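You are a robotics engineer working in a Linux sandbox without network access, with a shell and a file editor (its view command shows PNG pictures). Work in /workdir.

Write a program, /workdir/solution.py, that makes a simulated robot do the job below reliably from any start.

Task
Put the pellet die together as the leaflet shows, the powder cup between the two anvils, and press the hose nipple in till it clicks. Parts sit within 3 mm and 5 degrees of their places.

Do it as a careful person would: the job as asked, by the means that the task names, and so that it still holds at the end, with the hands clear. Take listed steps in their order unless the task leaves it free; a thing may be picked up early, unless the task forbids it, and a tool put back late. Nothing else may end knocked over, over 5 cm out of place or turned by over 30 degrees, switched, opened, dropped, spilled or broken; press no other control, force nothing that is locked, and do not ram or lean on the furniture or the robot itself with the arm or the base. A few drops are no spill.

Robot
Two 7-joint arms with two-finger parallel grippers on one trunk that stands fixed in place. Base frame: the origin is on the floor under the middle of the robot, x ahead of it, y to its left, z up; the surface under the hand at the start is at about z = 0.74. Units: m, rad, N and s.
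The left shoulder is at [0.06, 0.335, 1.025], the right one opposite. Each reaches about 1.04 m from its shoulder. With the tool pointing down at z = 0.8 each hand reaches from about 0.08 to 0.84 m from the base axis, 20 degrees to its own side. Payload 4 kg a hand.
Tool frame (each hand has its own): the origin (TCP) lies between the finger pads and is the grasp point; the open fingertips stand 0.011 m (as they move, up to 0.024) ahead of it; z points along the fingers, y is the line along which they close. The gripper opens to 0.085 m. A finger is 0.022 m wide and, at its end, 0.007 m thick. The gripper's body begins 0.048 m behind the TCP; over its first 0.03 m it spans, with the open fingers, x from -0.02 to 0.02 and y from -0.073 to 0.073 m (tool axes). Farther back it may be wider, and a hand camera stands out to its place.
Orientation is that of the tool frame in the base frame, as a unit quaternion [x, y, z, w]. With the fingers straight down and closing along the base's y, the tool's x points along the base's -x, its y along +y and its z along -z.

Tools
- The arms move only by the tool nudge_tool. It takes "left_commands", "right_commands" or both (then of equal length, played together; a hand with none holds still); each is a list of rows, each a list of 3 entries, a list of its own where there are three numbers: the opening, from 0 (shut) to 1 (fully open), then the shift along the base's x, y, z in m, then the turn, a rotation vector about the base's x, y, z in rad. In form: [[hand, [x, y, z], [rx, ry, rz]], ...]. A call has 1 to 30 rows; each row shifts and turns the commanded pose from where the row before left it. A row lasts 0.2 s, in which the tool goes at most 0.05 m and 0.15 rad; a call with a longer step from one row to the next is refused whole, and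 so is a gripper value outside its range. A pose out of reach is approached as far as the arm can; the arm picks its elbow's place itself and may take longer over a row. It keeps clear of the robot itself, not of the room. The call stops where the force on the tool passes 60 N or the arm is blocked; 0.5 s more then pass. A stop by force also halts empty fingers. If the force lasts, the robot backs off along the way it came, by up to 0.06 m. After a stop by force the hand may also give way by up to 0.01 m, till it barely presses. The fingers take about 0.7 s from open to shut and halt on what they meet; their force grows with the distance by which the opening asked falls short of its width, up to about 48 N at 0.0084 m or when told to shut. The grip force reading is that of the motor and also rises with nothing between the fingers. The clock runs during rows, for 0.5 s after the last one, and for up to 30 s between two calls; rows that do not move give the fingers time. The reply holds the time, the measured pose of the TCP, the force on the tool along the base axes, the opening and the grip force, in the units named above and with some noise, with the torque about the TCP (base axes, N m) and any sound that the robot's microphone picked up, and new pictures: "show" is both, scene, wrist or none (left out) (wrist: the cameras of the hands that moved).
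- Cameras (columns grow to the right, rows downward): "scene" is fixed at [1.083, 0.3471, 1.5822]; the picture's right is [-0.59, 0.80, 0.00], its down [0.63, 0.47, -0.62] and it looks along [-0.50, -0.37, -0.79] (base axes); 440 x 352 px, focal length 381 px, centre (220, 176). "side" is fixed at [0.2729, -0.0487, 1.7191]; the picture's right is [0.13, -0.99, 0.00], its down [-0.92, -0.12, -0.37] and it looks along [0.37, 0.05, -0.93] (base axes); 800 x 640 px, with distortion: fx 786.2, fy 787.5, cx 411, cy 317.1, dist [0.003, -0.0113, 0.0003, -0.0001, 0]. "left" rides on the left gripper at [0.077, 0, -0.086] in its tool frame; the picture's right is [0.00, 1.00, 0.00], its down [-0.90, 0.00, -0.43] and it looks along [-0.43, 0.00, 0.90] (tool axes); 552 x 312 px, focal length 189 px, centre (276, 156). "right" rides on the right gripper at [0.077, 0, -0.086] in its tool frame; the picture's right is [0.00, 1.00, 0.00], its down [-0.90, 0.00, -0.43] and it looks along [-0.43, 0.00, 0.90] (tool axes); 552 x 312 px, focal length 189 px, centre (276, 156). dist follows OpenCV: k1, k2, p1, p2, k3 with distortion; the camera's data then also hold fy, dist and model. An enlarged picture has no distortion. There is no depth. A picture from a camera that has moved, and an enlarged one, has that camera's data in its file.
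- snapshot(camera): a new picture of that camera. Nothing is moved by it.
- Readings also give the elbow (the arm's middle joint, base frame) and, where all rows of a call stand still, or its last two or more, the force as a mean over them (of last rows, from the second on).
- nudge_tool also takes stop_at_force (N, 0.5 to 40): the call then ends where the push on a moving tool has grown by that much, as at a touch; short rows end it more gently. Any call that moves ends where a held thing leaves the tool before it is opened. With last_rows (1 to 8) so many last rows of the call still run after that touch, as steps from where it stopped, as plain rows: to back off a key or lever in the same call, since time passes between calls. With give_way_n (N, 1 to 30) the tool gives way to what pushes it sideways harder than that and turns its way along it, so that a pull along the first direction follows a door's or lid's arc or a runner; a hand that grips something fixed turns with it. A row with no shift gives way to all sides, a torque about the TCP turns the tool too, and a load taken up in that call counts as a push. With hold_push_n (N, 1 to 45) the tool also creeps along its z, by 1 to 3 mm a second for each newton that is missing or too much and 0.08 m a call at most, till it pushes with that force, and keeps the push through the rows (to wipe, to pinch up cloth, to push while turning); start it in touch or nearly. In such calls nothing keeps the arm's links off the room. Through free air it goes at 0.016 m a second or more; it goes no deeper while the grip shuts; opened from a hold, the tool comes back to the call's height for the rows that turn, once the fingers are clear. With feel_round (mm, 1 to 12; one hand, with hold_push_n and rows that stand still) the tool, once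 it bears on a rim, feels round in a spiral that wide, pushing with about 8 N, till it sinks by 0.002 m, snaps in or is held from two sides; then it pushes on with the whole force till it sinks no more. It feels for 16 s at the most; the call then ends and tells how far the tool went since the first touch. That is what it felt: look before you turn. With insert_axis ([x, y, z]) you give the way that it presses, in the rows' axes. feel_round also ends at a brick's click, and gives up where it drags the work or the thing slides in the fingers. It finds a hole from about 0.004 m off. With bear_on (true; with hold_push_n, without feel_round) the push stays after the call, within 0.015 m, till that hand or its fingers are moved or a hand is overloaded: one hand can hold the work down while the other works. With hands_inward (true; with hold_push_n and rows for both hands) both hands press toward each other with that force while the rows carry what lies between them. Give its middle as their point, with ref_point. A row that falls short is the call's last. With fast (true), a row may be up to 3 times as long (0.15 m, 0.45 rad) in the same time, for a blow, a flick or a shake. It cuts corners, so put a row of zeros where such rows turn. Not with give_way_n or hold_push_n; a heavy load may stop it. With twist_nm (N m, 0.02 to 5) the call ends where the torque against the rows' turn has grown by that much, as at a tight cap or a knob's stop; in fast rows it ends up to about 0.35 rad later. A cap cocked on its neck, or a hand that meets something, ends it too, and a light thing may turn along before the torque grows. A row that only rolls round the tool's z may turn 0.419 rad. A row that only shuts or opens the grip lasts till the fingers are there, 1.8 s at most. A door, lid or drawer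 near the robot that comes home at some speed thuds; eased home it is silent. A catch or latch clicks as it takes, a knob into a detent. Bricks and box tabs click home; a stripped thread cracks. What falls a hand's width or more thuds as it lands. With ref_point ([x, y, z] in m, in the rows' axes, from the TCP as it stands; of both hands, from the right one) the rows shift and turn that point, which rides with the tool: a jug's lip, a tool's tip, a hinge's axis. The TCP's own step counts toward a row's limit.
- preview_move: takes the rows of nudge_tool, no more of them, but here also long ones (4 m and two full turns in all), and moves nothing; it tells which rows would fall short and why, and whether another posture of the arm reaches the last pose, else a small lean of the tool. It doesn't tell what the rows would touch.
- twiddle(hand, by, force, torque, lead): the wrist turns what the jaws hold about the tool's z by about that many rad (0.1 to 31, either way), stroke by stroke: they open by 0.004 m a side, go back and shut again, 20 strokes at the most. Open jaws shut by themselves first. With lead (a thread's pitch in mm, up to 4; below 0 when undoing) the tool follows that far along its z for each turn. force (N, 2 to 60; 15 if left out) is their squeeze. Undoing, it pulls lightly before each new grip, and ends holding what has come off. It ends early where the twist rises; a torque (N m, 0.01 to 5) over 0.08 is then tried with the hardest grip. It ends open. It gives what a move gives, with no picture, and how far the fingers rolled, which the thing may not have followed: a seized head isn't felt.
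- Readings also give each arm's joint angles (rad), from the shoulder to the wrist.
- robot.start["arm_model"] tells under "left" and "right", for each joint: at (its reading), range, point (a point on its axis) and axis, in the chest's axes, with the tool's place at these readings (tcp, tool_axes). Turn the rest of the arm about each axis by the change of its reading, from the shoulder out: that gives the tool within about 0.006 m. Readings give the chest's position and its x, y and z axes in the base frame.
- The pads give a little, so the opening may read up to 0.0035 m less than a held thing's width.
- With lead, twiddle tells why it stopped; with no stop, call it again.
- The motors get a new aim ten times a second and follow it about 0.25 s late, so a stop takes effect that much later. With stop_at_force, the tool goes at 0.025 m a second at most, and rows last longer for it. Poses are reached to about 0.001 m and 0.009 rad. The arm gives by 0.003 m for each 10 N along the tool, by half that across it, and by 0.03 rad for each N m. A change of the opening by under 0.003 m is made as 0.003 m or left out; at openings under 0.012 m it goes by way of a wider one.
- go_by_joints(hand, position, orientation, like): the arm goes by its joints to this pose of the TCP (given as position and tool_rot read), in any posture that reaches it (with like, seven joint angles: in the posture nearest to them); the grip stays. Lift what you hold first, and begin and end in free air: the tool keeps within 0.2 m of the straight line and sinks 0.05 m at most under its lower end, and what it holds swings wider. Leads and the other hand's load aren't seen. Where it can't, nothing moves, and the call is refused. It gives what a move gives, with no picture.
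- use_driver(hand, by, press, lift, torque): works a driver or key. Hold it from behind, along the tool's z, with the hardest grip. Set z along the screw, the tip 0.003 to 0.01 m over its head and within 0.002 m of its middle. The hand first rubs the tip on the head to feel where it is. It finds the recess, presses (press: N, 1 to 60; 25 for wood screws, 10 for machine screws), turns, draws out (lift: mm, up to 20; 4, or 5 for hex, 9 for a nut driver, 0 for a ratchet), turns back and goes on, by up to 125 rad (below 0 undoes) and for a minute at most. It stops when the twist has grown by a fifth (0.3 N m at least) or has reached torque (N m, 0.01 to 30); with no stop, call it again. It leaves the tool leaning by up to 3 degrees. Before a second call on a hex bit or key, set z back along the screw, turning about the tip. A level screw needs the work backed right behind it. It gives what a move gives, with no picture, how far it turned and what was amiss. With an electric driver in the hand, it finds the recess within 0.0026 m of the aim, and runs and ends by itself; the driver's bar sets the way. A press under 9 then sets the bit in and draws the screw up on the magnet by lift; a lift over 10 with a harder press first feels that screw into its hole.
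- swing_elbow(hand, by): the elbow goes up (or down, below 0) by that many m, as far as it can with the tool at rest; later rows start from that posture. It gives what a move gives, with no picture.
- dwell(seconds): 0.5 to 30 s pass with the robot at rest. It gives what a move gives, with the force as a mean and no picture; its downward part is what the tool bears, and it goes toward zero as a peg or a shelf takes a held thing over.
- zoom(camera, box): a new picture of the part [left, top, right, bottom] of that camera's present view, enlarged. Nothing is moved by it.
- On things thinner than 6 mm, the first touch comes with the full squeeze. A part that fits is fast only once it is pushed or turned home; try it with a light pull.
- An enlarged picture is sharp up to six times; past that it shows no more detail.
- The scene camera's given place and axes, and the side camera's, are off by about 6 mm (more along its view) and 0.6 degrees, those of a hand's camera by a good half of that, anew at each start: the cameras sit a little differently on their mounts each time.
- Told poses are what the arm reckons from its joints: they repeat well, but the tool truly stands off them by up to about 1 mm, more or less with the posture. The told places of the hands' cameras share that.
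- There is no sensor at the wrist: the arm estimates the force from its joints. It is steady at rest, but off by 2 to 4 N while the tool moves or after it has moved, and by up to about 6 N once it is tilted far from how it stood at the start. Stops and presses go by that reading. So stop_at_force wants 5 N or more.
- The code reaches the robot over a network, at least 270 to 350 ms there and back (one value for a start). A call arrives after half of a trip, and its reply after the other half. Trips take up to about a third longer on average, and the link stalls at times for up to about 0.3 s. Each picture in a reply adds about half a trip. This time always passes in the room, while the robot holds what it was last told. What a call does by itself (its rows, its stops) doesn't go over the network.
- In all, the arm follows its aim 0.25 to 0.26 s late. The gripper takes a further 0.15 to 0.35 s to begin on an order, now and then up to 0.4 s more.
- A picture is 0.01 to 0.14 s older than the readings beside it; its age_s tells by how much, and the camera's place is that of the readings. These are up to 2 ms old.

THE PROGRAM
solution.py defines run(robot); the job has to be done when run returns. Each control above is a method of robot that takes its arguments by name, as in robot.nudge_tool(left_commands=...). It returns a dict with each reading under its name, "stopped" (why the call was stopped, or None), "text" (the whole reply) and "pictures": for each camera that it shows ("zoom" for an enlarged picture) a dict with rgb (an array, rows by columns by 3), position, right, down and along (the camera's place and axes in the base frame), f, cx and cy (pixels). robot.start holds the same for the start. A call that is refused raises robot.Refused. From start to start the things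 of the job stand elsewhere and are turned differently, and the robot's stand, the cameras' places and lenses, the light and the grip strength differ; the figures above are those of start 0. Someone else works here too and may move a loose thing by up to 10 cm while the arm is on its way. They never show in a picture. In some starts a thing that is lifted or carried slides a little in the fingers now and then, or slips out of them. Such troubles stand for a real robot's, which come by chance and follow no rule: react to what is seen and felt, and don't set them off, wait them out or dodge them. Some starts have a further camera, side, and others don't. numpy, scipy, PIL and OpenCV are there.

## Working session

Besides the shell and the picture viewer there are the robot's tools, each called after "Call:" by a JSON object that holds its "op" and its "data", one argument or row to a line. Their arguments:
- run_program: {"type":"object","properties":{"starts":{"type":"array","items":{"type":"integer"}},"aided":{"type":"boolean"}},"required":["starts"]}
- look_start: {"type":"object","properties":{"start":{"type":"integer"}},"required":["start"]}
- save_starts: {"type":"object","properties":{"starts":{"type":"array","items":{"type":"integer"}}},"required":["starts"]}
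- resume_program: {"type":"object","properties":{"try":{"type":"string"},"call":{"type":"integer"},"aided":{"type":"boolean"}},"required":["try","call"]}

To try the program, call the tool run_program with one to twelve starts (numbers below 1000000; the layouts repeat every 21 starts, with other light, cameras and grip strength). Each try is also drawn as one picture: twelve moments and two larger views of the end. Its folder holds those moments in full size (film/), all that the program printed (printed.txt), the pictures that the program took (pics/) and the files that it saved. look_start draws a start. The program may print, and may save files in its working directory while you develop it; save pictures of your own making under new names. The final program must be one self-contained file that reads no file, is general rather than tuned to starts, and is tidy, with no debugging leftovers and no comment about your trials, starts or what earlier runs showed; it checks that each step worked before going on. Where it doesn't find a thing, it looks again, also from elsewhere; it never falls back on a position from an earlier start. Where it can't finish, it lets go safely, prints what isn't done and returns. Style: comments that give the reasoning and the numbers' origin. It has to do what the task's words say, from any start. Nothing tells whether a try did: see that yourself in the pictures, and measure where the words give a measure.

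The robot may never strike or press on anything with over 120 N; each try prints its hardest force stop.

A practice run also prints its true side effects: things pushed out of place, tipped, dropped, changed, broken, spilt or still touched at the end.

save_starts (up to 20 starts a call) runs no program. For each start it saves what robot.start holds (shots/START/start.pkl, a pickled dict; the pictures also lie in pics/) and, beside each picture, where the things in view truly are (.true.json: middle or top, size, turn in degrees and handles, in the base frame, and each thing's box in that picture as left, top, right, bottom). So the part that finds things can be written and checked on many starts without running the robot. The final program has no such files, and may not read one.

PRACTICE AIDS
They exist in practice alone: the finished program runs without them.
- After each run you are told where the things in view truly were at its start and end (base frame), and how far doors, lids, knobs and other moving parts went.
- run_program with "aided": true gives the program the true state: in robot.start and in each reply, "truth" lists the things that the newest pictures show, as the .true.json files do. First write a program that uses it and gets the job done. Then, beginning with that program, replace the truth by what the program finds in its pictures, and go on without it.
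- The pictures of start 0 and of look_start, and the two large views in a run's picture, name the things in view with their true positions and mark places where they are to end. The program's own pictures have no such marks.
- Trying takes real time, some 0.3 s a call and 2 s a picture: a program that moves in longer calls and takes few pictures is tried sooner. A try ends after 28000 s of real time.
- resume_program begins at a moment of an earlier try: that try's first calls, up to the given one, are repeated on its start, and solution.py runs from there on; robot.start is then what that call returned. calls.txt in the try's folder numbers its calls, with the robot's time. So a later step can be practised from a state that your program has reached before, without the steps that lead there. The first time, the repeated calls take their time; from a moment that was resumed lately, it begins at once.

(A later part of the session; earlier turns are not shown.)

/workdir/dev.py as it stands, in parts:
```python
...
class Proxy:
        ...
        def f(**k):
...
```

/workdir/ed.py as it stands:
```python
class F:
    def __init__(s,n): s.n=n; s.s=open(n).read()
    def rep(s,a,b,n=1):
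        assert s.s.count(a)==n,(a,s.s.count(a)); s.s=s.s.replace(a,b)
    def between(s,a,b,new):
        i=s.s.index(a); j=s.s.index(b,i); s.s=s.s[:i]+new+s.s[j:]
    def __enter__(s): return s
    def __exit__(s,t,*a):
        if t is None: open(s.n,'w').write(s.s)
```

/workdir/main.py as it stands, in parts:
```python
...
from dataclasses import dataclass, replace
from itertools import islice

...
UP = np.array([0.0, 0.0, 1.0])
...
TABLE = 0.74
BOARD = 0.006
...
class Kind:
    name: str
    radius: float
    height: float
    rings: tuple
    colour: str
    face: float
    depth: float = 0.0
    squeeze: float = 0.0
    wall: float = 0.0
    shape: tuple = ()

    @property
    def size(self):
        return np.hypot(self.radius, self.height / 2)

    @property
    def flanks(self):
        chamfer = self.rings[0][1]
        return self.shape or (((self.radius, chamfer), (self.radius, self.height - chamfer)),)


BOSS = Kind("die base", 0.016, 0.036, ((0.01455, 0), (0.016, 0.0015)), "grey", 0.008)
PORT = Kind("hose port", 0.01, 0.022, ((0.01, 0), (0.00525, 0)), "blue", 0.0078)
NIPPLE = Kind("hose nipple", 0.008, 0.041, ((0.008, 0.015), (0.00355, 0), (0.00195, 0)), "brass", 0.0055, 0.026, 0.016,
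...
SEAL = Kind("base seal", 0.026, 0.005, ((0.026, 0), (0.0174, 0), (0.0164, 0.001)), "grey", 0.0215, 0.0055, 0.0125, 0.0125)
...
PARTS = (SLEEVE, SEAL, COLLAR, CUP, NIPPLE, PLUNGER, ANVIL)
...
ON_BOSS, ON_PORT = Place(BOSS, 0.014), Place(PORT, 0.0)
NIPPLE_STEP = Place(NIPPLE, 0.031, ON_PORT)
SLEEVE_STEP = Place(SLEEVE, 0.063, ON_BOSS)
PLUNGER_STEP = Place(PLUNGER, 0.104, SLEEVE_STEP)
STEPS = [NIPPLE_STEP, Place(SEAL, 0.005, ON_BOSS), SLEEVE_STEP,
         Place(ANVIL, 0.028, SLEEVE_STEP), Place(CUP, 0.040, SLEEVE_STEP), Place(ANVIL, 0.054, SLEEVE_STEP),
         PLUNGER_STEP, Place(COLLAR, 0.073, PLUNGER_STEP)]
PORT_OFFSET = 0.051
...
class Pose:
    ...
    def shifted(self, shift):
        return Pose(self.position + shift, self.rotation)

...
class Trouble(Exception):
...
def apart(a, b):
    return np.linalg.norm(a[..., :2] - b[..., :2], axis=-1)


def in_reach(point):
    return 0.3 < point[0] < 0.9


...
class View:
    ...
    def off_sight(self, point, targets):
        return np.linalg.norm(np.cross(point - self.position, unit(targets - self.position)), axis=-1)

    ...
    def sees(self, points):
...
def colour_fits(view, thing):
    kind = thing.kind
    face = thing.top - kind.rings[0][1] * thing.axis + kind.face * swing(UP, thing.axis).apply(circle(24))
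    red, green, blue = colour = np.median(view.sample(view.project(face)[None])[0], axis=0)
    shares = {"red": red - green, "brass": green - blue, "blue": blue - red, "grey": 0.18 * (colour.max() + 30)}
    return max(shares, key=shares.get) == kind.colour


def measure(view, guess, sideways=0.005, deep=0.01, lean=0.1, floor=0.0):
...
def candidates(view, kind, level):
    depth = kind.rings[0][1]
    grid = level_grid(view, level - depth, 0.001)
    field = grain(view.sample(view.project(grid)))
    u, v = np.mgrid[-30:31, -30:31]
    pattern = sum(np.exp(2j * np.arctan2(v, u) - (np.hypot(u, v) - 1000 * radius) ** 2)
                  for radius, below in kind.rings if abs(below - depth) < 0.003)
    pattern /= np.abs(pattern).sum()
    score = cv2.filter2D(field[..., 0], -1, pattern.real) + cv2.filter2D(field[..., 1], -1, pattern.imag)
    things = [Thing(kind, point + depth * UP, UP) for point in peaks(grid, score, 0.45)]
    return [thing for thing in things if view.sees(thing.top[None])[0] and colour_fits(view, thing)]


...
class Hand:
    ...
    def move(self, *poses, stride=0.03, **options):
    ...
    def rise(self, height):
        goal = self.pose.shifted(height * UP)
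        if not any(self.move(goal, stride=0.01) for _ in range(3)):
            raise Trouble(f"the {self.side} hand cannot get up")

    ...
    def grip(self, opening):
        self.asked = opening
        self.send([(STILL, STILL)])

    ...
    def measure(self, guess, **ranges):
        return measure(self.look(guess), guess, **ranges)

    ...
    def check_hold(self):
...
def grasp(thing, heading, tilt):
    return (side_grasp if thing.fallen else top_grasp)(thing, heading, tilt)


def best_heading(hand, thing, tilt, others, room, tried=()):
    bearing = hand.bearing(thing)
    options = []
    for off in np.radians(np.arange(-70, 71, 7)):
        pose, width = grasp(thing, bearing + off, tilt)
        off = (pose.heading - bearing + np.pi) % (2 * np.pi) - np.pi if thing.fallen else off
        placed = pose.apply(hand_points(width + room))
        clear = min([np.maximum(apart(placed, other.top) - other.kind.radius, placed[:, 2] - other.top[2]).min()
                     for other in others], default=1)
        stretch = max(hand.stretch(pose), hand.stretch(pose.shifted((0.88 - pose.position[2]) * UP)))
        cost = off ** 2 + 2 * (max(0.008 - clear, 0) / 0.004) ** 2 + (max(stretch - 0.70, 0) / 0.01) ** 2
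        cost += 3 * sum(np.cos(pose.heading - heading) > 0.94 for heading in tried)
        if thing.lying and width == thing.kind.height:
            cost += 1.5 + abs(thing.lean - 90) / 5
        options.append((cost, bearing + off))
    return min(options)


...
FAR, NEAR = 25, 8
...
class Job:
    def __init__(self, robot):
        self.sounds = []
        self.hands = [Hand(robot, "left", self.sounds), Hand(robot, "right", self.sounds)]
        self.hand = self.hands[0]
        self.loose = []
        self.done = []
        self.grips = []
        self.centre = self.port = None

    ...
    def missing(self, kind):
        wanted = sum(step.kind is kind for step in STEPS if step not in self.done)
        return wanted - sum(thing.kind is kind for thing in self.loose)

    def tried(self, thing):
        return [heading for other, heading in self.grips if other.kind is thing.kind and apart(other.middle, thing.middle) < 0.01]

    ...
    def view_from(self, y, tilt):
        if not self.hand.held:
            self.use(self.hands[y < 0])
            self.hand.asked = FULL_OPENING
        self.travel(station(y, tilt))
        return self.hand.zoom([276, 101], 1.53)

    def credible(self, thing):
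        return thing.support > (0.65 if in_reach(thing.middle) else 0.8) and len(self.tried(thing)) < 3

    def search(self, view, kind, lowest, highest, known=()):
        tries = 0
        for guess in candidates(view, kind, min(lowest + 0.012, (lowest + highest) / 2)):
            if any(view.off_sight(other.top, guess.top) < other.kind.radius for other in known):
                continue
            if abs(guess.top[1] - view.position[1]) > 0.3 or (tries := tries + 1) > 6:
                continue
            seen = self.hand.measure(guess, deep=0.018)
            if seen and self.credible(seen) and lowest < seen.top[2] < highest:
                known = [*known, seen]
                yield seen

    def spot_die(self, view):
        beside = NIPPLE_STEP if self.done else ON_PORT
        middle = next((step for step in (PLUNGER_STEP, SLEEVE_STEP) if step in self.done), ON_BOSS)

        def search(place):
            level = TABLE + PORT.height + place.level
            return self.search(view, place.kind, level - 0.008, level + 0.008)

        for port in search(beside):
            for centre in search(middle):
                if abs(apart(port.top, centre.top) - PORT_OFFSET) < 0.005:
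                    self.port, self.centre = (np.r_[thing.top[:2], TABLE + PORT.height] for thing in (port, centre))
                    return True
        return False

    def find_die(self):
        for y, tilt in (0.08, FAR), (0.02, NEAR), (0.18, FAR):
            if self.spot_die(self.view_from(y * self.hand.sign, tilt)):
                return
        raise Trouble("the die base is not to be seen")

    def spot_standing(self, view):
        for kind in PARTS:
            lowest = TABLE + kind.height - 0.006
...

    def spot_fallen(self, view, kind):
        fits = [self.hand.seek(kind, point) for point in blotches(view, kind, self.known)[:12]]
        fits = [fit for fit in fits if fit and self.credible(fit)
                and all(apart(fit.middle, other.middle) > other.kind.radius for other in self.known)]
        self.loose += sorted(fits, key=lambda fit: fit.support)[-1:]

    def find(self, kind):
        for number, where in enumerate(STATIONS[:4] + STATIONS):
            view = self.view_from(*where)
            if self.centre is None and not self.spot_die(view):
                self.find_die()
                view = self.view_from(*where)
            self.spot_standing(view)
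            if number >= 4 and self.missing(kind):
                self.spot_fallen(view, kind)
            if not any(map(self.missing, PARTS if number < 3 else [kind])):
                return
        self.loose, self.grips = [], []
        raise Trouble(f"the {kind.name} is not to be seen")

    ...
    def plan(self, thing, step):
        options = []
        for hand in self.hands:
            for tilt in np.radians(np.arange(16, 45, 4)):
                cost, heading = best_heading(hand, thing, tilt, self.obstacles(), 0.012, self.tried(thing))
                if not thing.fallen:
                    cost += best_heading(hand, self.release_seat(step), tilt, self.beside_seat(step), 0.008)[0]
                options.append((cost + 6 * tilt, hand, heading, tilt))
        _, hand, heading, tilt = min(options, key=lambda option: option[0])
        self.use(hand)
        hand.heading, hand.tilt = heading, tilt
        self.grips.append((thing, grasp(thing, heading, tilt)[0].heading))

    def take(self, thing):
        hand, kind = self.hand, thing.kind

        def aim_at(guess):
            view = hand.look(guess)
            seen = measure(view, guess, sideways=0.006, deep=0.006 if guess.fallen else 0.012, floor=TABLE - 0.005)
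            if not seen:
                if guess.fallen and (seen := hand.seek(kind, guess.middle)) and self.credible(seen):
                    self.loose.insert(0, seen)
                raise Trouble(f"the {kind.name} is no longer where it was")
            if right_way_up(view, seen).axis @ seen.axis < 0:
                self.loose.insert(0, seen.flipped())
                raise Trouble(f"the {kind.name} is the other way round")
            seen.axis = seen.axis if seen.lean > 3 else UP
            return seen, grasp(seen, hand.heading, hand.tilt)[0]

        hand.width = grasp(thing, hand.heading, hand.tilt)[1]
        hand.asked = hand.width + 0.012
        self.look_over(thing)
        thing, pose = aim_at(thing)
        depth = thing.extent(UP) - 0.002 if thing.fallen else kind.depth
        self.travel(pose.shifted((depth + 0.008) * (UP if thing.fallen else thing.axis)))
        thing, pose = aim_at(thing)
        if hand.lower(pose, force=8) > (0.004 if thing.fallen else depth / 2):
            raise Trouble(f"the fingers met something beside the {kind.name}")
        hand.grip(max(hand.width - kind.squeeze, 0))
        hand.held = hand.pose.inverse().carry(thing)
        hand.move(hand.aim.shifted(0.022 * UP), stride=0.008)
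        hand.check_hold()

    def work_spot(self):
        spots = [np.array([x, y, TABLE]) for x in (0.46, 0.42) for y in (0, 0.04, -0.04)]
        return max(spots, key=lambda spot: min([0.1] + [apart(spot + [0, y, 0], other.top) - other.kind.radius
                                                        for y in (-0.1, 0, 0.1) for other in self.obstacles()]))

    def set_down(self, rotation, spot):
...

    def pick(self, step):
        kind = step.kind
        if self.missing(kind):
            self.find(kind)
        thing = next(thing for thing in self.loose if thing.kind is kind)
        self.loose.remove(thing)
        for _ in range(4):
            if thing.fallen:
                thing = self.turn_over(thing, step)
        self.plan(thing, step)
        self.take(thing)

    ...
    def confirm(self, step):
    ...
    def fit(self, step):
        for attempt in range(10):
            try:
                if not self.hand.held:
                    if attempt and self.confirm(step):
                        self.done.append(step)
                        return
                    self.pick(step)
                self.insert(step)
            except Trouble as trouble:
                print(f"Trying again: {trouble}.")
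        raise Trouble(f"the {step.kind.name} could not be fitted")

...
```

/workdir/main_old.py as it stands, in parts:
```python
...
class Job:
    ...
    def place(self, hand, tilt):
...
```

View /workdir/v/a.png

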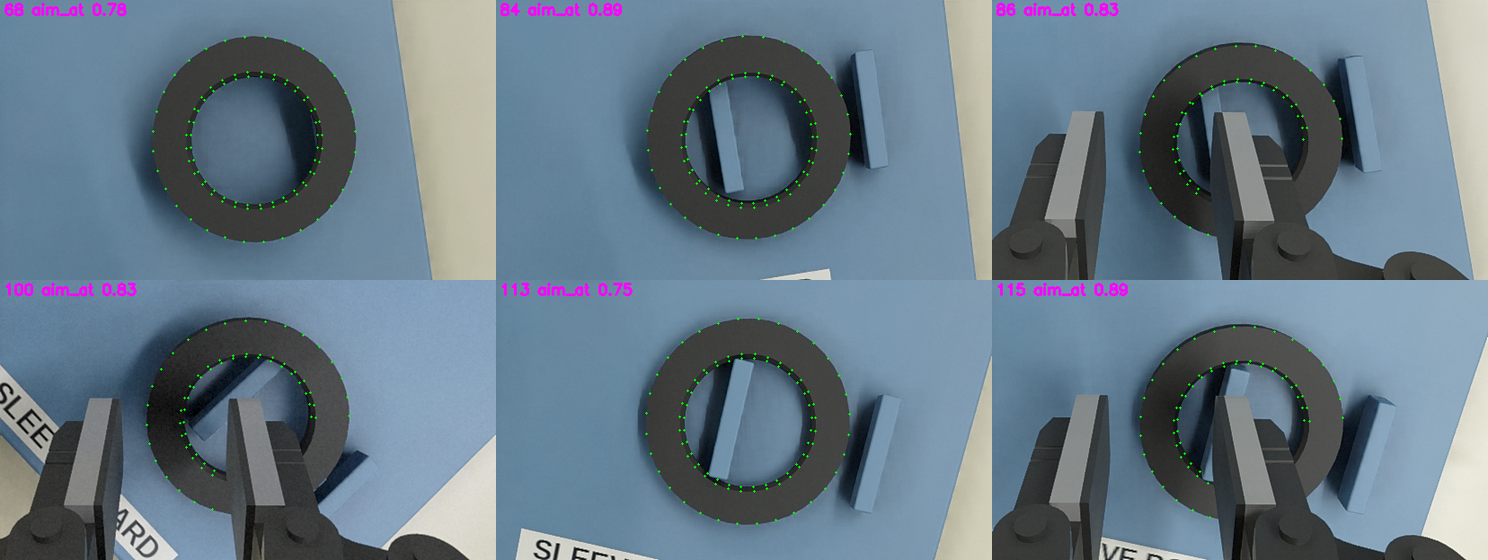

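```bash
cd /workdir && ./lg 028_start95 | grep -E "ANY.*sup 0\.(7[2-9]|8|9)|PLAN|>>|aim_at" | sed -n 20,90p | cut -c1-170
```

```text
#113 MEAS aim_at seal ok sup 0.75 top [0.6193 0.1796 0.7501] d [ 0.  -0.3  1.5] lean 1.2 err [ 0.3 -0.4 -0.4] tt 0
#115 MEAS aim_at seal ok sup 0.89 top [0.6192 0.1792 0.7503] d [-0.  -0.4  0.2] lean 0.3 err [ 0.2 -0.8 -0.2] tt 0
>> Trying again: the fingers met something beside the base seal.
#142 ANY base seal at [0.6167 0.168  0.766 ] sup 0.84 mid [0.6193 0.1794 0.7447] lean 16 [([0.619 0.18 0.748] 0)]
#158 ANY base seal at [0.8695 0.0308 0.766 ] sup 0.83 mid [0.8636 0.0235 0.7886] lean 60 [([0.619 0.18 0.748] 0)]
>>   lies [('seal' [0.619 0.18 0.748] 0)]
PLAN base seal left [-3. 36.]
#162 MEAS aim_at seal NO sup 0.12 top [0.8717 0.0196 0.793 ] d [ 5.9 -3.8  3.2] lean 57.2 err [ 250.7 -159.7   43.6] tt 0
>> Trying again: the base seal is no longer where it was.
#189 ANY base seal at [0.6186 0.1677 0.766 ] sup 0.84 mid [0.6197 0.1797 0.7453] lean 3 [([0.619 0.18 0.748] 0)]
#192 ANY base seal at [0.8706 0.0217 0.766 ] sup 0.80 mid [0.8577 0.031  0.7945] lean 122 [([0.619 0.18 0.748] 0)]
>>   lies [('seal' [0.619 0.18 0.748] 0)]
PLAN base seal left [-3. 32.]
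#197 MEAS aim_at seal NO sup 0.07 top [0.8655 0.0321 0.799 ] d [9.9 1.  5.9] lean 53.0 err [ 244.6 -148.4   49.5] tt 0
#198 ANY base seal at [0.8577 0.031  0.7945] sup 0.80 mid [0.8842 0.0302 0.7745] lean 81 [([0.619 0.18 0.748] 0)]
>> Trying again: the base seal is no longer where it was.
PLAN base seal left [-2. 40.]
#204 MEAS aim_at seal NO sup 0.66 top [0.8905 0.0347 0.7566] d [  3.9   4.5 -18.4] lean 89.4 err [ 269.1 -145.2    8.5] tt 0
#205 ANY base seal at [0.8842 0.0302 0.7745] sup 0.73 mid [0.8868 0.0193 0.7654] lean 90 [([0.619 0.18 0.748] 0)]
>> Trying again: the base seal is no longer where it was.
PLAN base seal left [-3. 40.]
#211 MEAS aim_at seal ok sup 0.61 top [0.8896 0.02   0.7614] d [ 0.3  0.8 -4. ] lean 89.8 err [ 268.1 -159.9   13.4] tt 0
#213 MEAS aim_at seal NO sup 0.66 top [0.885  0.0211 0.757 ] d [-4.5  1.1 -4.4] lean 91.2 err [ 268.5 -159.     9.1] tt 0
#214 ANY base seal at [0.8871 0.0201 0.7614] sup 0.73 mid [0.8863 0.0035 0.7675] lean 92 [([0.619 0.18 0.748] 0)]
>> Trying again: the base seal is no longer where it was.
PLAN base seal left [-2. 44.]
#220 MEAS aim_at seal ok sup 0.64 top [0.8839 0.006  0.7632] d [ 0.1  2.4 -4.2] lean 90.2 err [ 267.4 -174.1   15.2] tt 0
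#222 MEAS aim_at seal NO sup 0.58 top [0.8842 0.0105 0.7599] d [ 0.3  4.5 -3.3] lean 95.1 err [ 267.7 -169.6   12.1] tt 0
>> Trying again: the base seal is no longer where it was.
#249 ANY base seal at [0.6175 0.1661 0.766 ] sup 0.83 mid [0.6193 0.1798 0.7464] lean 1 [([0.619 0.18 0.748] 0)]
#250 ANY base seal at [0.6255 0.1961 0.766 ] sup 0.85 mid [0.6193 0.1798 0.7464] lean 1 [([0.619 0.18 0.748] 0)]
#267 ANY base seal at [0.8693 0.0195 0.766 ] sup 0.85 mid [0.8628 0.014  0.7895] lean 60 [([0.619 0.18 0.748] 0)]
#268 ANY base seal at [ 0.8633 -0.1045  0.766 ] sup 0.86 mid [ 0.8562 -0.1137  0.7906] lean 61 [([0.619 0.18 0.748] 0)]
>>   lies [('seal' [0.619 0.18 0.748] 0)]
PLAN base seal right [-3. 28.]
#271 MEAS aim_at seal NO sup 0.14 top [ 0.8624 -0.1088  0.7881] d [ 4.   5.  -3.7] lean 56.7 err [ 241.3 -289.1   38.7] tt 0
>> Trying again: the base seal is no longer where it was.
>> Not finished: the base seal could not be fitted. Still to be fitted: base seal die sleeve die anvil powder cup die anvil die plunger sealing collar.
```

```bash
cd /workdir && cp main.py main_v5.py && cat > e1.py <<'EOF'
from ed import F
with F('main.py') as f:
    f.rep('from itertools import islice','from itertools import islice, product')
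    f.rep('((0.01, 0), (0.00525, 0)), "blue", 0.0078)','((0.01, 0), (0.00525, 0)), "any", 0.0078)')
    f.rep('''"blue": blue - red, "grey": 0.18 * (colour.max() + 30)}
    return max(shares, key=shares.get) == kind.colour''','''"blue": 0.7 * (blue - red), "grey": 0.17 * (colour.max() + 30)}
    return kind.colour in ("any", max(shares, key=shares.get))''')
    f.rep('''    return [thing for thing in things if view.sees(thing.top[None])[0] and colour_fits(view, thing)]''',
'''    return [thing for thing in things
            if abs(thing.top[1] - view.position[1]) < 0.3 and view.sees(thing.top[None])[0] and colour_fits(view, thing)]''')
    f.rep('''        cost += 3 * sum(np.cos(pose.heading - heading) > 0.94 for heading in tried)
''','''        cost += sum(10 * max(np.cos(pose.heading - heading) - 0.7, 0) for heading in failed)
''')
    f.rep('others, room, tried=()):','others, room, failed=()):')
    f.rep('        self.grips = []\n','        self.failures = []\n')
    f.rep('self.loose, self.grips = [], []','self.loose, self.failures = [], []')
    f.between('    def tried(self, thing):','    @property\n    def clicked','''    def failed(self, thing):
        return [heading for other, heading in self.failures
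                if other.kind.name == thing.kind.name and apart(other.middle, thing.middle) < 0.03]

''')
    f.between('    def credible(self, thing):','    def spot_fallen(','''    def credible(self, thing):
        if thing.lying:
            ground = TABLE + (PORT.height if apart(thing.middle, self.centre) < 0.1 else BOARD)
            if thing.bottom > ground + 0.01 or len(self.failed(thing)) > 3:
                return False
        return thing.support > (0.65 if in_reach(thing.middle) else 0.8) and len(self.failed(thing)) < 7

    def examine(self, guess, below, above):
        seen = self.hand.measure(guess, deep=0.018)
        return seen if seen and not seen.fallen and self.credible(seen) and -below < seen.top[2] - guess.top[2] < above else None

    def spot_die(self, view):
        middle = next((step for step in (PLUNGER_STEP, SLEEVE_STEP) if step in self.done), ON_BOSS)
        beside = NIPPLE_STEP if self.done else ON_PORT
        pairs = product(*(candidates(view, place.kind, TABLE + PORT.height + place.level) for place in (middle, beside)))
        for pair in [pair for pair in pairs if abs(apart(pair[0].top, pair[1].top) - PORT_OFFSET) < 0.01][:6]:
            centre, port = (self.examine(guess, 0.008, 0.008) for guess in pair)
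            if centre and port and abs(apart(centre.top, port.top) - PORT_OFFSET) < 0.005:
                self.centre, self.port = (np.r_[thing.top[:2], TABLE + PORT.height] for thing in (centre, port))
                return True
        return False

    def find_die(self):
        side = self.hand.sign
        for y, tilt in (0.08, FAR), (0.02, NEAR), (0.18, FAR), (-0.08, FAR), (-0.15, NEAR):
            if self.spot_die(self.view_from(y * side, tilt)):
                return
        raise Trouble("the die base is not to be seen")

    def spot_standing(self, view):
        for kind in filter(self.missing, PARTS):
            unknown = (guess for guess in candidates(view, kind, TABLE + BOARD + kind.height)
                       if all(view.off_sight(other.top, guess.top) > other.kind.radius for other in self.known))
            for guess in islice(unknown, 6):
                if self.missing(kind) and (seen := self.examine(guess, 0.012, 0.022)):
                    self.loose.append(seen)

''')
    f.rep('0.012, self.tried(thing))','0.012, self.failed(thing))')
    f.rep('''        self.grips.append((thing, grasp(thing, heading, tilt)[0].heading))
''','')
    f.rep('''        hand.width = grasp(thing, hand.heading, hand.tilt)[1]
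''','''        pose, hand.width = grasp(thing, hand.heading, hand.tilt)
        self.failures.append((thing, pose.heading))
''')
    f.rep('''        hand.move(hand.aim.shifted(0.022 * UP), stride=0.008)
        hand.check_hold()
''','''        hand.move(hand.aim.shifted(0.022 * UP), stride=0.008)
        hand.check_hold()
        self.failures.pop()
''')
    f.rep('''    def pick(self, step):''','''    def clear_seal(self, seal, step):
        whole = replace(seal, kind=replace(SEAL, wall=0.0, squeeze=0.005))
        self.plan(whole, step)
        self.take(whole)
        return replace(self.set_down(self.hand.pose.rotation, self.work_spot()), kind=SEAL)

    def pick(self, step):''')
    f.rep('''        self.loose.remove(thing)
        for _ in range(4):''','''        self.loose.remove(thing)
        if kind is SEAL and not thing.fallen and len(self.failed(thing)) % 2:
            thing = self.clear_seal(thing, step)
        for _ in range(4):''')
    f.rep('for attempt in range(10):','for attempt in range(14):')
    f.rep('if attempt and self.confirm(step):','if attempt and self.centre is not None and self.confirm(step):')
EOF
python3 e1.py && grep -n "tried\|grips" main.py; cat scen3.py
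```

```text
_ins=Job.insert; _S={}
def _insert(job,step):
    k=[i for i,s in enumerate(STEPS) if s is step][0]
    if k in _S['drop']:
        _S['drop'].remove(k); rng=_S['rng']; h=job.hand
        while True:
            p=np.array([rng.uniform(.52,.72),h.sign*rng.uniform(-.05,.35),0.84])
            if min([apart(p,t.top) for t in job.known])>.06 and apart(p,job.centre)>.11: break
        job.travel(Pose(p,attitude(h.bearing(Thing(CUP,p,UP))+rng.uniform(-1,1),np.radians(rng.uniform(55,72)+(h.tilt*57-16)))))
        h.grip(0.085); h.held=None
        raise Trouble('TEST DROP '+step.kind.name)
    _ins(job,step)
Job.insert=_insert
_run2=run
def run(robot):
    _S['rng']=rng=np.random.default_rng(round(robot.start['right_position'][0]*1e4))
    _S['drop']=[4]+list(rng.choice([0,2,3,6],2,replace=False))
    _run2(robot)
```

```bash
cd /workdir && cat > scen4.py <<'EOF'

_ins=Job.insert; _S={}; _tk=Job.take
def _take(job,thing):
    _tk(job,thing)
    if thing.kind is SEAL and _S['drop']:
        _S['drop']=False; h=job.hand
        a=_S['rng'].choice([-1,1])*np.pi/2+_S['rng'].uniform(-.5,.5)
        h.move(h.aim.shifted(np.array([np.cos(a),np.sin(a),0])*_S['rng'].uniform(.012,.024)-0.012*UP))
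        h.grip(0.03); h.held=None; h.rise(0.03)
        raise Trouble('TEST DROP seal')
Job.take=_take
_run2=run
def run(robot):
    _S['rng']=rng=np.random.default_rng(round(robot.start['right_position'][0]*1e4))
    _S['drop']=True
    del STEPS[3:]
    _run2(robot)
EOF
cat main.py dev.py scen4.py > solution.py
```

```text
(no output)
```

Call:
{"op": "run_program", "data": {
  "starts": [89,95,3,7,44,51],
  "aided": true
}}

```text
start 89: the program ran to its end; ended at 199 s after 125 calls; force stops 0; side effects: none; picture: runs/029_start89/film.png
truly, at the start (base frame, m): die base middle [0.712, -0.081, 0.758], turned -78.0 degrees; base seal middle [0.659, 0.191, 0.756], turned -92.0 degrees; die sleeve middle [0.774, 0.311, 0.773], turned 141.0 degrees; sealing collar middle [0.588, 0.213, 0.748], turned 164.0 degrees; die anvil middle [0.646, -0.272, 0.753], turned -77.0 degrees; die anvil middle [0.722, -0.333, 0.753], turned -77.0 degrees; garnet powder cup middle [0.642, -0.343, 0.752], turned 19.0 degrees; die plunger middle [0.529, -0.227, 0.765], turned 83.0 degrees; hose nipple middle [0.705, -0.26, 0.77], turned -77.0 degrees; sleeve board middle [0.713, 0.221, 0.747], turned -92.0 degrees; anvil board middle [0.71, -0.3, 0.75], turned -77.0 degrees
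truly, at the end (base frame, m): die base middle [0.712, -0.081, 0.758], turned -78.0 degrees; base seal middle [0.713, -0.081, 0.764], turned -137.0 degrees; die sleeve middle [0.712, -0.081, 0.796], turned 111.0 degrees; sealing collar middle [0.587, 0.214, 0.749], turned 164.0 degrees; die anvil middle [0.646, -0.272, 0.753], turned -77.0 degrees; die anvil middle [0.722, -0.333, 0.753], turned -77.0 degrees; garnet powder cup middle [0.642, -0.343, 0.752], turned 19.0 degrees; die plunger middle [0.529, -0.227, 0.765], turned 83.0 degrees; hose nipple middle [0.723, -0.13, 0.773], turned -67.0 degrees; anvil board middle [0.71, -0.3, 0.75], turned -77.0 degrees; sleeve board middle [0.706, 0.221, 0.747], turned -94.0 degrees
Trying again: TEST DROP seal.
  lies [('seal', [0.661, 0.214, 0.748], 0)]

start 95: the program ran to its end; ended at 640 s after 373 calls; force stops 0; side effects: none; picture: runs/029_start95/film.png
truly, at the start (base frame, m): die base middle [0.696, -0.016, 0.758], turned -68.0 degrees; base seal middle [0.618, 0.162, 0.756], turned -96.0 degrees; die sleeve middle [0.67, 0.333, 0.769], turned 34.0 degrees; sealing collar middle [0.898, 0.23, 0.745], turned 21.0 degrees; die anvil middle [0.645, -0.257, 0.753], turned -96.0 degrees; die anvil middle [0.697, -0.339, 0.753], turned -96.0 degrees; garnet powder cup middle [0.63, -0.332, 0.752], turned -96.0 degrees; die plunger middle [0.722, -0.169, 0.765], turned 14.0 degrees; hose nipple middle [0.704, -0.265, 0.77], turned -96.0 degrees; sleeve board middle [0.673, 0.188, 0.747], turned -96.0 degrees; anvil board middle [0.695, -0.304, 0.75], turned -96.0 degrees
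truly, at the end (base frame, m): die base middle [0.696, -0.016, 0.758], turned -68.0 degrees; base seal middle [0.624, 0.146, 0.748], turned -113.0 degrees; die sleeve middle [0.67, 0.333, 0.769], turned 34.0 degrees; sealing collar middle [0.898, 0.23, 0.745], turned 21.0 degrees; die anvil middle [0.645, -0.257, 0.753], turned -96.0 degrees; die anvil middle [0.697, -0.339, 0.753], turned -96.0 degrees; garnet powder cup middle [0.63, -0.333, 0.752], turned -96.0 degrees; die plunger middle [0.722, -0.169, 0.765], turned 14.0 degrees; hose nipple middle [0.715, -0.062, 0.773], turned -80.0 degrees; anvil board middle [0.695, -0.304, 0.75], turned -96.0 degrees; sleeve board middle [0.681, 0.189, 0.747], turned -97.0 degrees
Trying again: TEST DROP seal.
  lies [('seal', [0.613, 0.145, 0.753], 11)]
Trying again: the fingers met something beside the base seal.
  lies [('seal', [0.614, 0.145, 0.753], 11)]
Trying again: the base seal has slipped out of the fingers.
  lies [('seal', [0.618, 0.144, 0.748], 0)]
Trying again: the fingers met something beside the base seal.
  lies [('seal', [0.618, 0.144, 0.748], 0)]
Trying again: the base seal has slipped out of the fingers.
  lies [('seal', [0.618, 0.143, 0.748], 0)]
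Trying again: the fingers met something beside the base seal.
  lies [('seal', [0.618, 0.143, 0.748], 0)]
Trying again: the fingers met something beside the base seal.
  lies [('seal', [0.619, 0.143, 0.748], 0)]
Trying again: the fingers met something beside the base seal.
  lies [('seal', [0.619, 0.143, 0.748], 0)]
Trying again: the base seal is not to be seen.
  lies [('seal', [0.619, 0.143, 0.748], 0)]
Trying again: the fingers met something beside the base seal.
  lies [('seal', [0.619, 0.143, 0.748], 0)]
Trying again: the base seal has slipped out of the fingers.
  lies [('seal', [0.622, 0.147, 0.748], 0)]
Trying again: the fingers met something beside the base seal.
  lies [('seal', [0.622, 0.147, 0.748], 0)]
Trying again: the base seal has slipped out of the fingers.
  lies [('seal', [0.624, 0.146, 0.748], 0)]
Trying again: the fingers met something beside the base seal.
Not finished: the base seal could not be fitted. Still to be fitted: base seal, die sleeve.

start 3: the program ran to its end; ended at 306 s after 191 calls; force stops 0; side effects: none; picture: runs/029_start3/film.png
truly, at the start (base frame, m): die base middle [0.713, 0.034, 0.758], turned -67.0 degrees; base seal middle [0.652, 0.225, 0.756], turned -84.0 degrees; die sleeve middle [0.619, 0.434, 0.769], turned 176.0 degrees; sealing collar middle [0.793, 0.237, 0.751], turned -135.0 degrees; die anvil middle [0.655, -0.158, 0.753], turned -90.0 degrees; die anvil middle [0.715, -0.235, 0.753], turned -90.0 degrees; garnet powder cup middle [0.66, -0.226, 0.752], turned -54.0 degrees; die plunger middle [0.593, -0.032, 0.765], turned 129.0 degrees; hose nipple middle [0.715, -0.16, 0.77], turned -90.0 degrees; sleeve board middle [0.701, 0.262, 0.747], turned -84.0 degrees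; anvil board middle [0.71, -0.2, 0.75], turned -90.0 degrees
truly, at the end (base frame, m): die base middle [0.713, 0.034, 0.758], turned -67.0 degrees; base seal middle [0.718, 0.037, 0.785], turned -155.0 degrees; die sleeve middle [0.619, 0.434, 0.769], turned 176.0 degrees; sealing collar middle [0.844, 0.172, 0.745], turned -100.0 degrees; die anvil middle [0.655, -0.158, 0.753], turned -90.0 degrees; die anvil middle [0.715, -0.235, 0.753], turned -90.0 degrees; garnet powder cup middle [0.66, -0.226, 0.752], turned -54.0 degrees; die plunger middle [0.593, -0.032, 0.765], turned 129.0 degrees; hose nipple middle [0.732, -0.012, 0.773], turned -82.0 degrees; anvil board middle [0.71, -0.2, 0.75], turned -90.0 degrees; sleeve board middle [0.718, 0.119, 0.768], turned -107.0 degrees
Trying again: TEST DROP seal.
  lies [('seal', [0.65, 0.214, 0.753], 11)]
Trying again: the left hand was held up on its way.
Trying again: the base seal has slipped out of the fingers.
Trying again: the right hand was held up on its way.
Trying again: the right hand was held up on its way.
Trying again: the base seal is no longer where it was.
Trying again: the base seal is no longer where it was.
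Trying again: the base seal is no longer where it was.
Trying again: the base seal has slipped out of the fingers.
Trying again: the base seal is no longer where it was.
Trying again: the base seal has slipped out of the fingers.
Trying again: the base seal is no longer where it was.
Trying again: the base seal has slipped out of the fingers.
Not finished: the base seal could not be fitted. Still to be fitted: base seal, die sleeve.

start 7: the program ran to its end; ended at 230 s after 144 calls; force stops 0; side effects: none; picture: runs/029_start7/film.png
truly, at the start (base frame, m): die base middle [0.679, 0.026, 0.758], turned -106.0 degrees; base seal middle [0.614, 0.281, 0.756], turned -99.0 degrees; die sleeve middle [0.797, 0.15, 0.769], turned -65.0 degrees; sealing collar middle [0.789, 0.39, 0.745], turned 142.0 degrees; die anvil middle [0.651, -0.171, 0.753], turned 59.0 degrees; die anvil middle [0.715, -0.235, 0.753], turned -90.0 degrees; garnet powder cup middle [0.648, -0.235, 0.752], turned -90.0 degrees; die plunger middle [0.527, -0.193, 0.765], turned -160.0 degrees; hose nipple middle [0.715, -0.16, 0.77], turned -90.0 degrees; sleeve board middle [0.671, 0.304, 0.747], turned -99.0 degrees; anvil board middle [0.71, -0.2, 0.75], turned -90.0 degrees
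truly, at the end (base frame, m): die base middle [0.679, 0.026, 0.758], turned -106.0 degrees; base seal middle [0.679, 0.026, 0.764], turned -100.0 degrees; die sleeve middle [0.679, 0.026, 0.796], turned -77.0 degrees; sealing collar middle [0.789, 0.39, 0.745], turned 142.0 degrees; die anvil middle [0.651, -0.171, 0.753], turned 59.0 degrees; die anvil middle [0.715, -0.235, 0.753], turned -90.0 degrees; garnet powder cup middle [0.648, -0.235, 0.752], turned -90.0 degrees; die plunger middle [0.527, -0.193, 0.765], turned -160.0 degrees; hose nipple middle [0.665, -0.022, 0.773], turned -78.0 degrees; sleeve board middle [0.675, 0.301, 0.747], turned -99.0 degrees; anvil board middle [0.71, -0.2, 0.75], turned -90.0 degrees
Trying again: TEST DROP seal.
  lies [('seal', [0.61, 0.297, 0.753], 11)]
Trying again: the fingers met something beside the base seal.
  lies [('seal', [0.611, 0.297, 0.753], 11)]
Trying again: the base seal has slipped out of the fingers.
  lies [('seal', [0.613, 0.297, 0.753], 11)]

start 44: the program ran to its end; ended at 910 s after 599 calls; force stops 0; side effects: none; picture: runs/029_start44/film.png
truly, at the start (base frame, m): die base middle [0.727, 0.058, 0.758], turned -81.0 degrees; base seal middle [0.709, 0.309, 0.756], turned -93.0 degrees; die sleeve middle [0.691, 0.189, 0.769], turned 179.0 degrees; sealing collar middle [0.618, 0.22, 0.745], turned -90.0 degrees; die anvil middle [0.727, -0.101, 0.753], turned 60.0 degrees; die anvil middle [0.77, -0.188, 0.753], turned -91.0 degrees; garnet powder cup middle [0.703, -0.187, 0.752], turned -91.0 degrees; die plunger middle [0.556, -0.034, 0.765], turned -121.0 degrees; hose nipple middle [0.771, -0.113, 0.77], turned -91.0 degrees; anvil board middle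 [0.765, -0.153, 0.75], turned -91.0 degrees
truly, at the end (base frame, m): die base middle [0.727, 0.058, 0.758], turned -81.0 degrees; base seal middle [0.649, 0.028, 0.794], turned -114.0 degrees; die sleeve middle [0.691, 0.189, 0.769], turned 178.0 degrees; sealing collar middle [0.454, 0.003, 0.745], turned -167.0 degrees; die anvil middle [0.727, -0.101, 0.753], turned 60.0 degrees; die anvil middle [0.77, -0.188, 0.753], turned -91.0 degrees; garnet powder cup middle [0.703, -0.187, 0.752], turned -91.0 degrees; die plunger middle [0.556, -0.034, 0.765], turned -121.0 degrees; hose nipple middle [0.735, 0.009, 0.773], turned -80.0 degrees; anvil board middle [0.765, -0.153, 0.75], turned -91.0 degrees; sleeve board middle [0.699, 0.078, 0.781], turned -87.0 degrees
Trying again: TEST DROP seal.
  lies [('seal', [0.705, 0.296, 0.754], 13)]
Trying again: the base seal has slipped out of the fingers.
  lies [('seal', [0.648, 0.043, 0.79], 16)]
Trying again: the base seal has slipped out of the fingers.
  lies [('seal', [0.647, 0.029, 0.781], 15)]
Trying again: the base seal has slipped out of the fingers.
  lies [('seal', [0.651, 0.027, 0.794], 16)]
Trying again: the base seal has slipped out of the fingers.
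  lies [('seal', [0.649, 0.028, 0.793], 16)]
Trying again: the base seal has slipped out of the fingers.
  lies [('seal', [0.65, 0.027, 0.794], 16)]
Trying again: the base seal has slipped out of the fingers.
  lies [('seal', [0.649, 0.028, 0.794], 16)]
Trying again: the base seal has slipped out of the fingers.
  lies [('seal', [0.649, 0.027, 0.794], 16)]
Trying again: the base seal has slipped out of the fingers.
  lies [('seal', [0.649, 0.027, 0.794], 16)]
Trying again: the die base is not to be seen.
Trying again: the die base is not to be seen.
Trying again: the base seal has slipped out of the fingers.
  lies [('seal', [0.649, 0.028, 0.794], 16)]
Trying again: the die base is not to be seen.
Trying again: the die base is not to be seen.
Not finished: the base seal could not be fitted. Still to be fitted: base seal, die sleeve.

start 51: the program ran to its end; ended at 208 s after 129 calls; force stops 0; side effects: none; picture: runs/029_start51/film.png
truly, at the start (base frame, m): die base middle [0.685, 0.053, 0.758], turned -93.0 degrees; base seal middle [0.648, 0.254, 0.756], turned -91.0 degrees; die sleeve middle [0.778, 0.234, 0.775], turned -133.0 degrees; sealing collar middle [0.616, 0.43, 0.745], turned 13.0 degrees; die anvil middle [0.644, -0.154, 0.753], turned 92.0 degrees; die anvil middle [0.697, -0.236, 0.753], turned -84.0 degrees; garnet powder cup middle [0.631, -0.243, 0.752], turned -84.0 degrees; die plunger middle [0.784, -0.246, 0.771], turned -100.0 degrees; hose nipple middle [0.689, -0.161, 0.77], turned -84.0 degrees; anvil board middle [0.689, -0.201, 0.75], turned -84.0 degrees
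truly, at the end (base frame, m): die base middle [0.685, 0.053, 0.758], turned -93.0 degrees; base seal middle [0.685, 0.053, 0.764], turned -144.0 degrees; die sleeve middle [0.684, 0.053, 0.796], turned -149.0 degrees; sealing collar middle [0.616, 0.43, 0.745], turned 13.0 degrees; die anvil middle [0.644, -0.154, 0.753], turned 92.0 degrees; die anvil middle [0.697, -0.236, 0.753], turned -84.0 degrees; garnet powder cup middle [0.631, -0.243, 0.752], turned -84.0 degrees; die plunger middle [0.784, -0.246, 0.771], turned -100.0 degrees; hose nipple middle [0.682, 0.003, 0.773], turned -71.0 degrees; sleeve board middle [0.7, 0.284, 0.747], turned -91.0 degrees; anvil board middle [0.689, -0.201, 0.75], turned -84.0 degrees
Trying again: TEST DROP seal.
  lies [('seal', [0.634, 0.277, 0.753], 11)]
```

```bash
cd /workdir && for s in 3 44 95 7; do echo == $s; ./lg 029_start$s/ 2>/dev/null | head -0; sed 's/ J \[.*//; s/nudge //; s/, / /g' runs/029_start$s/log.txt | awk '/TEST DROP/{p=1} p' | grep -E "PLAN|aim_at|>> Try|n1 ask|'stop_at" | cut -c1-150 | head -22; done
```

```text
== 3
>> Trying again: TEST DROP seal.
  #62 t105.1 l n1 ask50.0  [0.6661 0.0459 0.8414] F [-1.2 1.1 -0.5] o 0.0496 g 0.1 
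PLAN base seal left [-12.  16.]
  #68 MEAS aim_at seal ok sup 0.86 top [0.649  0.2141 0.7545] d [-0.7 -0.4  1.8] lean 10.5 err [-0.6 -0.1 -1. ] tt 11
  #70 MEAS aim_at seal ok sup 0.77 top [0.6488 0.2139 0.7545] d [-0.3 -0.1 -0. ] lean 10.6 err [-0.8 -0.2 -1. ] tt 11
  #71 t119.1 l n5 ask24.5 {'stop_at_force': 8} [0.6456 0.2362 0.7746] F [-2.3 0.9 0.8] o 0.0244 g 1.0 
  #72 t125.0 l n1 ask0.0  [0.6466 0.2349 0.7765] F [-2.6 -0.5 2.9] o 0.0148 g 51.5 
  #79 t133.5 l n1 ask0.0  [0.7148 0.0502 0.811] F [-2.5 0.9 5.0] o 0.0087 g 51.3 
>> Trying again: the left hand was held up on its way.
>> Trying again: the base seal has slipped out of the fingers.
  #83 t137.6 l n1 ask50.0  [0.6683 0.055 0.8415] F [-0.4 -0.3 -0.5] o 0.0496 g 0.1 
PLAN base seal right [44. 20.]
  #87 MEAS aim_at seal ok sup 0.87 top [0.7144 0.0418 0.7882] d [1.7 0.3 0.7] lean 12.0 err [ 0.3 -0.7 -0.2] tt 13
  #89 MEAS aim_at seal ok sup 0.85 top [0.7141 0.0418 0.7883] d [-0.3  0.   0.1] lean 12.3 err [ 0.1 -0.7 -0.2] tt 13
  #90 t150.6 r n5 ask24.5 {'stop_at_force': 8} [0.6963 0.0563 0.8069] F [-0.8 -0.1 1.5] o 0.0244 g 0.2 
  #91 t152.2 r n1 ask0.0  [0.6963 0.0563 0.8084] F [-1.0 1.5 2.8] o 0.0093 g 51.6 
  #98 t160.2 r n1 ask0.0  [0.7051 0.0541 0.8104] F [-0.4 0.1 7.7] o 0.0087 g 51.5 
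>> Trying again: the right hand was held up on its way.
  #100 t163.0 r n1 ask0.0  [0.6709 0.0122 0.8464] F [-1.2 -1.0 -0.2] o 0.0087 g 51.7 
  #104 t166.8 r n1 ask0.0  [0.7058 0.0534 0.8104] F [0.4 -0.7 7.4] o 0.0087 g 51.3 
>> Trying again: the right hand was held up on its way.
  #106 t169.5 r n1 ask0.0  [0.6707 0.0131 0.846] F [-1.3 -0.1 0.9] o 0.0087 g 51.6 
== 44
>> Trying again: TEST DROP seal.
  #64 t103.6 l n1 ask50.0  [0.6794 0.0601 0.8419] F [-0.9 -0.7 0.6] o 0.0508 g 0.0 
PLAN base seal left [-3. 16.]
  #70 MEAS aim_at seal ok sup 0.83 top [0.7059 0.2966 0.7567] d [-0.4  0.2  1.4] lean 12.8 err [1.  0.1 0.3] tt 13
  #72 MEAS aim_at seal ok sup 0.86 top [0.7059 0.2968 0.7576] d [0.  0.2 0.9] lean 12.9 err [1.  0.2 1.2] tt 13
  #73 t117.2 l n5 ask24.5 {'stop_at_force': 8} [0.7018 0.3216 0.7763] F [-1.7 0.0 5.0] o 0.0245 g 0.4 
  #74 t118.8 l n1 ask0.0  [0.7028 0.3214 0.777] F [0.6 0.8 6.4] o 0.0053 g 47.6 
>> Trying again: the base seal has slipped out of the fingers.
  #87 t132.6 l n1 ask50.0  [0.6823 0.0753 0.841] F [1.0 -0.9 1.2] o 0.05 g 0.1 
PLAN base seal left [-26.  16.]
  #126 MEAS aim_at seal ok sup 0.82 top [0.6488 0.0438 0.7923] d [-0.   0.8  0.9] lean 15.8 err [ 1.   0.1 -0.1] tt 16
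  #128 MEAS aim_at seal ok sup 0.88 top [0.6492 0.0439 0.793 ] d [0.3 0.1 0.7] lean 15.8 err [1.3 0.2 0.6] tt 16
  #129 t197.2 l n5 ask24.5 {'stop_at_force': 8} [0.653 0.069 0.8102] F [-1.9 -0.7 4.4] o 0.0245 g 0.0 
  #130 t198.5 l n1 ask0.0  [0.6533 0.0686 0.8085] F [-0.1 -0.9 0.2] o 0.0 g 37.6 
>> Trying again: the base seal has slipped out of the fingers.
  #134 t203.2 l n1 ask50.0  [0.6841 0.0788 0.8404] F [-0.8 -1.2 0.2] o 0.0495 g 0.0 
PLAN base seal right [32. 16.]
  #171 MEAS aim_at seal ok sup 0.81 top [0.6467 0.0291 0.784 ] d [-0.2  0.   1.1] lean 15.2 err [ 0.2 -0.3  0.6] tt 15
  #173 MEAS aim_at seal ok sup 0.87 top [0.6465 0.0292 0.7834] d [-0.2  0.1 -0.6] lean 15.2 err [ 0.  -0.2  0. ] tt 15
  #174 t269.2 r n5 ask64.0 {'stop_at_force': 8} [0.6426 0.0325 0.8011] F [0.1 1.8 4.3] o 0.0645 g 0.9 
  #175 t270.5 r n1 ask47.0  [0.6422 0.0322 0.8011] F [-2.7 0.9 4.5] o 0.0475 g 0.3 
>> Trying again: the base seal has slipped out of the fingers.
== 95
>> Trying again: TEST DROP seal.
  #63 t102.8 l n1 ask50.0  [0.6478 -0.0003 0.8419] F [0.0 1.3 1.0] o 0.05 g 0.1 
PLAN base seal left [-19.  16.]
  #69 MEAS aim_at seal ok sup 0.83 top [0.613  0.1447 0.755 ] d [ 0.1 -0.6  1.3] lean 10.9 err [ 0.5 -0.4 -0.5] tt 11
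  #71 MEAS aim_at seal ok sup 0.81 top [0.6128 0.1446 0.755 ] d [-0.2 -0.1  0. ] lean 10.8 err [ 0.3 -0.4 -0.5] tt 11
  #72 t115.7 l n5 ask24.5 {'stop_at_force': 8} [0.6109 0.165 0.7787] F [0.8 2.2 5.6] o 0.0252 g 0.3 
>> Trying again: the fingers met something beside the base seal.
  #75 t121.4 l n1 ask50.0  [0.648 0.0003 0.8411] F [1.8 0.0 0.4] o 0.05 g 0.1 
PLAN base seal right [41. 16.]
  #82 MEAS aim_at seal ok sup 0.77 top [0.6132 0.1445 0.7552] d [ 0.1 -0.6  1.4] lean 10.8 err [-0.3 -0.5 -0.3] tt 11
  #84 MEAS aim_at seal ok sup 0.79 top [0.6129 0.1447 0.7547] d [-0.3  0.2 -0.5] lean 10.9 err [-0.7 -0.3 -0.8] tt 11
  #85 t139.3 r n5 ask64.0 {'stop_at_force': 8} [0.6096 0.1441 0.7716] F [1.3 1.2 -2.4] o 0.0649 g 0.1 
  #86 t141.1 r n1 ask47.0  [0.6094 0.1444 0.7727] F [2.4 -0.5 0.1] o 0.052 g 24.6 
>> Trying again: the base seal has slipped out of the fingers.
  #90 t147.0 r n1 ask50.0  [0.6547 -0.0503 0.8409] F [1.4 1.3 -1.5] o 0.05 g 0.1 
PLAN base seal left [-68.  16.]
  #97 MEAS aim_at seal ok sup 0.75 top [0.6186 0.1436 0.7503] d [ 0.5 -0.8  1.2] lean 1.2 err [ 0.6 -0.4 -0.2] tt 0
  #99 MEAS aim_at seal ok sup 0.79 top [0.6183 0.1436 0.7508] d [-0.3 -0.   0.5] lean 0.3 err [ 0.3 -0.4  0.3] tt 0
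  #100 t163.6 l n5 ask24.5 {'stop_at_force': 8} [0.6349 0.1549 0.7769] F [1.9 1.1 0.8] o 0.0241 g 0.1 stopped in row 5 (left hand): the force on the t
>> Trying again: the fingers met something beside the base seal.
  #103 t167.6 l n1 ask50.0  [0.6755 0.0316 0.841] F [1.7 1.9 -0.2] o 0.05 g 0.1 
PLAN base seal right [89. 16.]
== 7
>> Trying again: TEST DROP seal.
  #63 t104.5 l n1 ask50.0  [0.6307 0.0318 0.8414] F [-0.3 -2.3 -1.0] o 0.0505 g 0.0 
PLAN base seal left [-4. 16.]
  #69 MEAS aim_at seal ok sup 0.87 top [0.6093 0.2958 0.7558] d [-0.6 -0.   1.4] lean 11.0 err [-0.2 -1.2  0.4] tt 11
  #71 MEAS aim_at seal ok sup 0.83 top [0.6096 0.2957 0.7557] d [ 0.3 -0.1 -0.1] lean 11.0 err [ 0.1 -1.3  0.2] tt 11
  #72 t118.6 l n5 ask24.5 {'stop_at_force': 8} [0.6023 0.3165 0.7806] F [-0.4 -0.4 0.6] o 0.0245 g 0.1 stopped in row 5 (left hand): the force on the 
>> Trying again: the fingers met something beside the base seal.
  #75 t123.8 l n1 ask50.0  [0.63 0.0306 0.8416] F [-1.4 -0.8 0.0] o 0.0505 g 0.0 
PLAN base seal left [38. 16.]
  #81 MEAS aim_at seal ok sup 0.84 top [0.6104 0.2961 0.756 ] d [-0.6  0.4  1.4] lean 11.1 err [-0.1 -0.9  0.5] tt 11
  #83 MEAS aim_at seal ok sup 0.89 top [0.6104 0.2955 0.7557] d [-0.  -0.6 -0.3] lean 11.0 err [-0.2 -1.5  0.2] tt 11
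  #84 t138.0 l n5 ask64.0 {'stop_at_force': 8} [0.6064 0.2951 0.7721] F [0.0 -0.8 -0.2] o 0.0645 g 0.1 
  #85 t139.7 l n1 ask47.0  [0.6068 0.2957 0.7736] F [-0.6 -1.3 1.7] o 0.052 g 22.4 
>> Trying again: the base seal has slipped out of the fingers.
  #89 t145.9 l n1 ask50.0  [0.6407 -0.0023 0.8411] F [-0.5 -1.0 -0.4] o 0.05 g 0.0 
PLAN base seal left [-53.  16.]
  #95 MEAS aim_at seal ok sup 0.84 top [0.6126 0.2963 0.7556] d [-1.4  0.6  0.6] lean 11.0 err [ 0.  -0.7  0.2] tt 11
  #97 MEAS aim_at seal ok sup 0.86 top [0.6128 0.2962 0.7557] d [ 0.2 -0.1  0.1] lean 10.9 err [ 0.2 -0.8  0.3] tt 11
  #98 t161.1 l n5 ask24.5 {'stop_at_force': 8} [0.6224 0.3122 0.7808] F [-3.3 -0.1 4.2] o 0.0248 g 0.1 
  #99 t162.8 l n1 ask0.0  [0.6234 0.3119 0.7817] F [-2.3 -1.8 4.9] o 0.0092 g 56.7 
  #107 t172.6 l n1 ask0.0  [0.689 0.0447 0.8071] F [2.4 -1.6 -0.8] o 0.0088 g 57.0 
  #108 t173.9 l n2 ask0.0 {'stop_at_force': 7} [0.689 0.0459 0.8037] F [0.3 -1.6 -0.2] o 0.0088 g 56.8 
```

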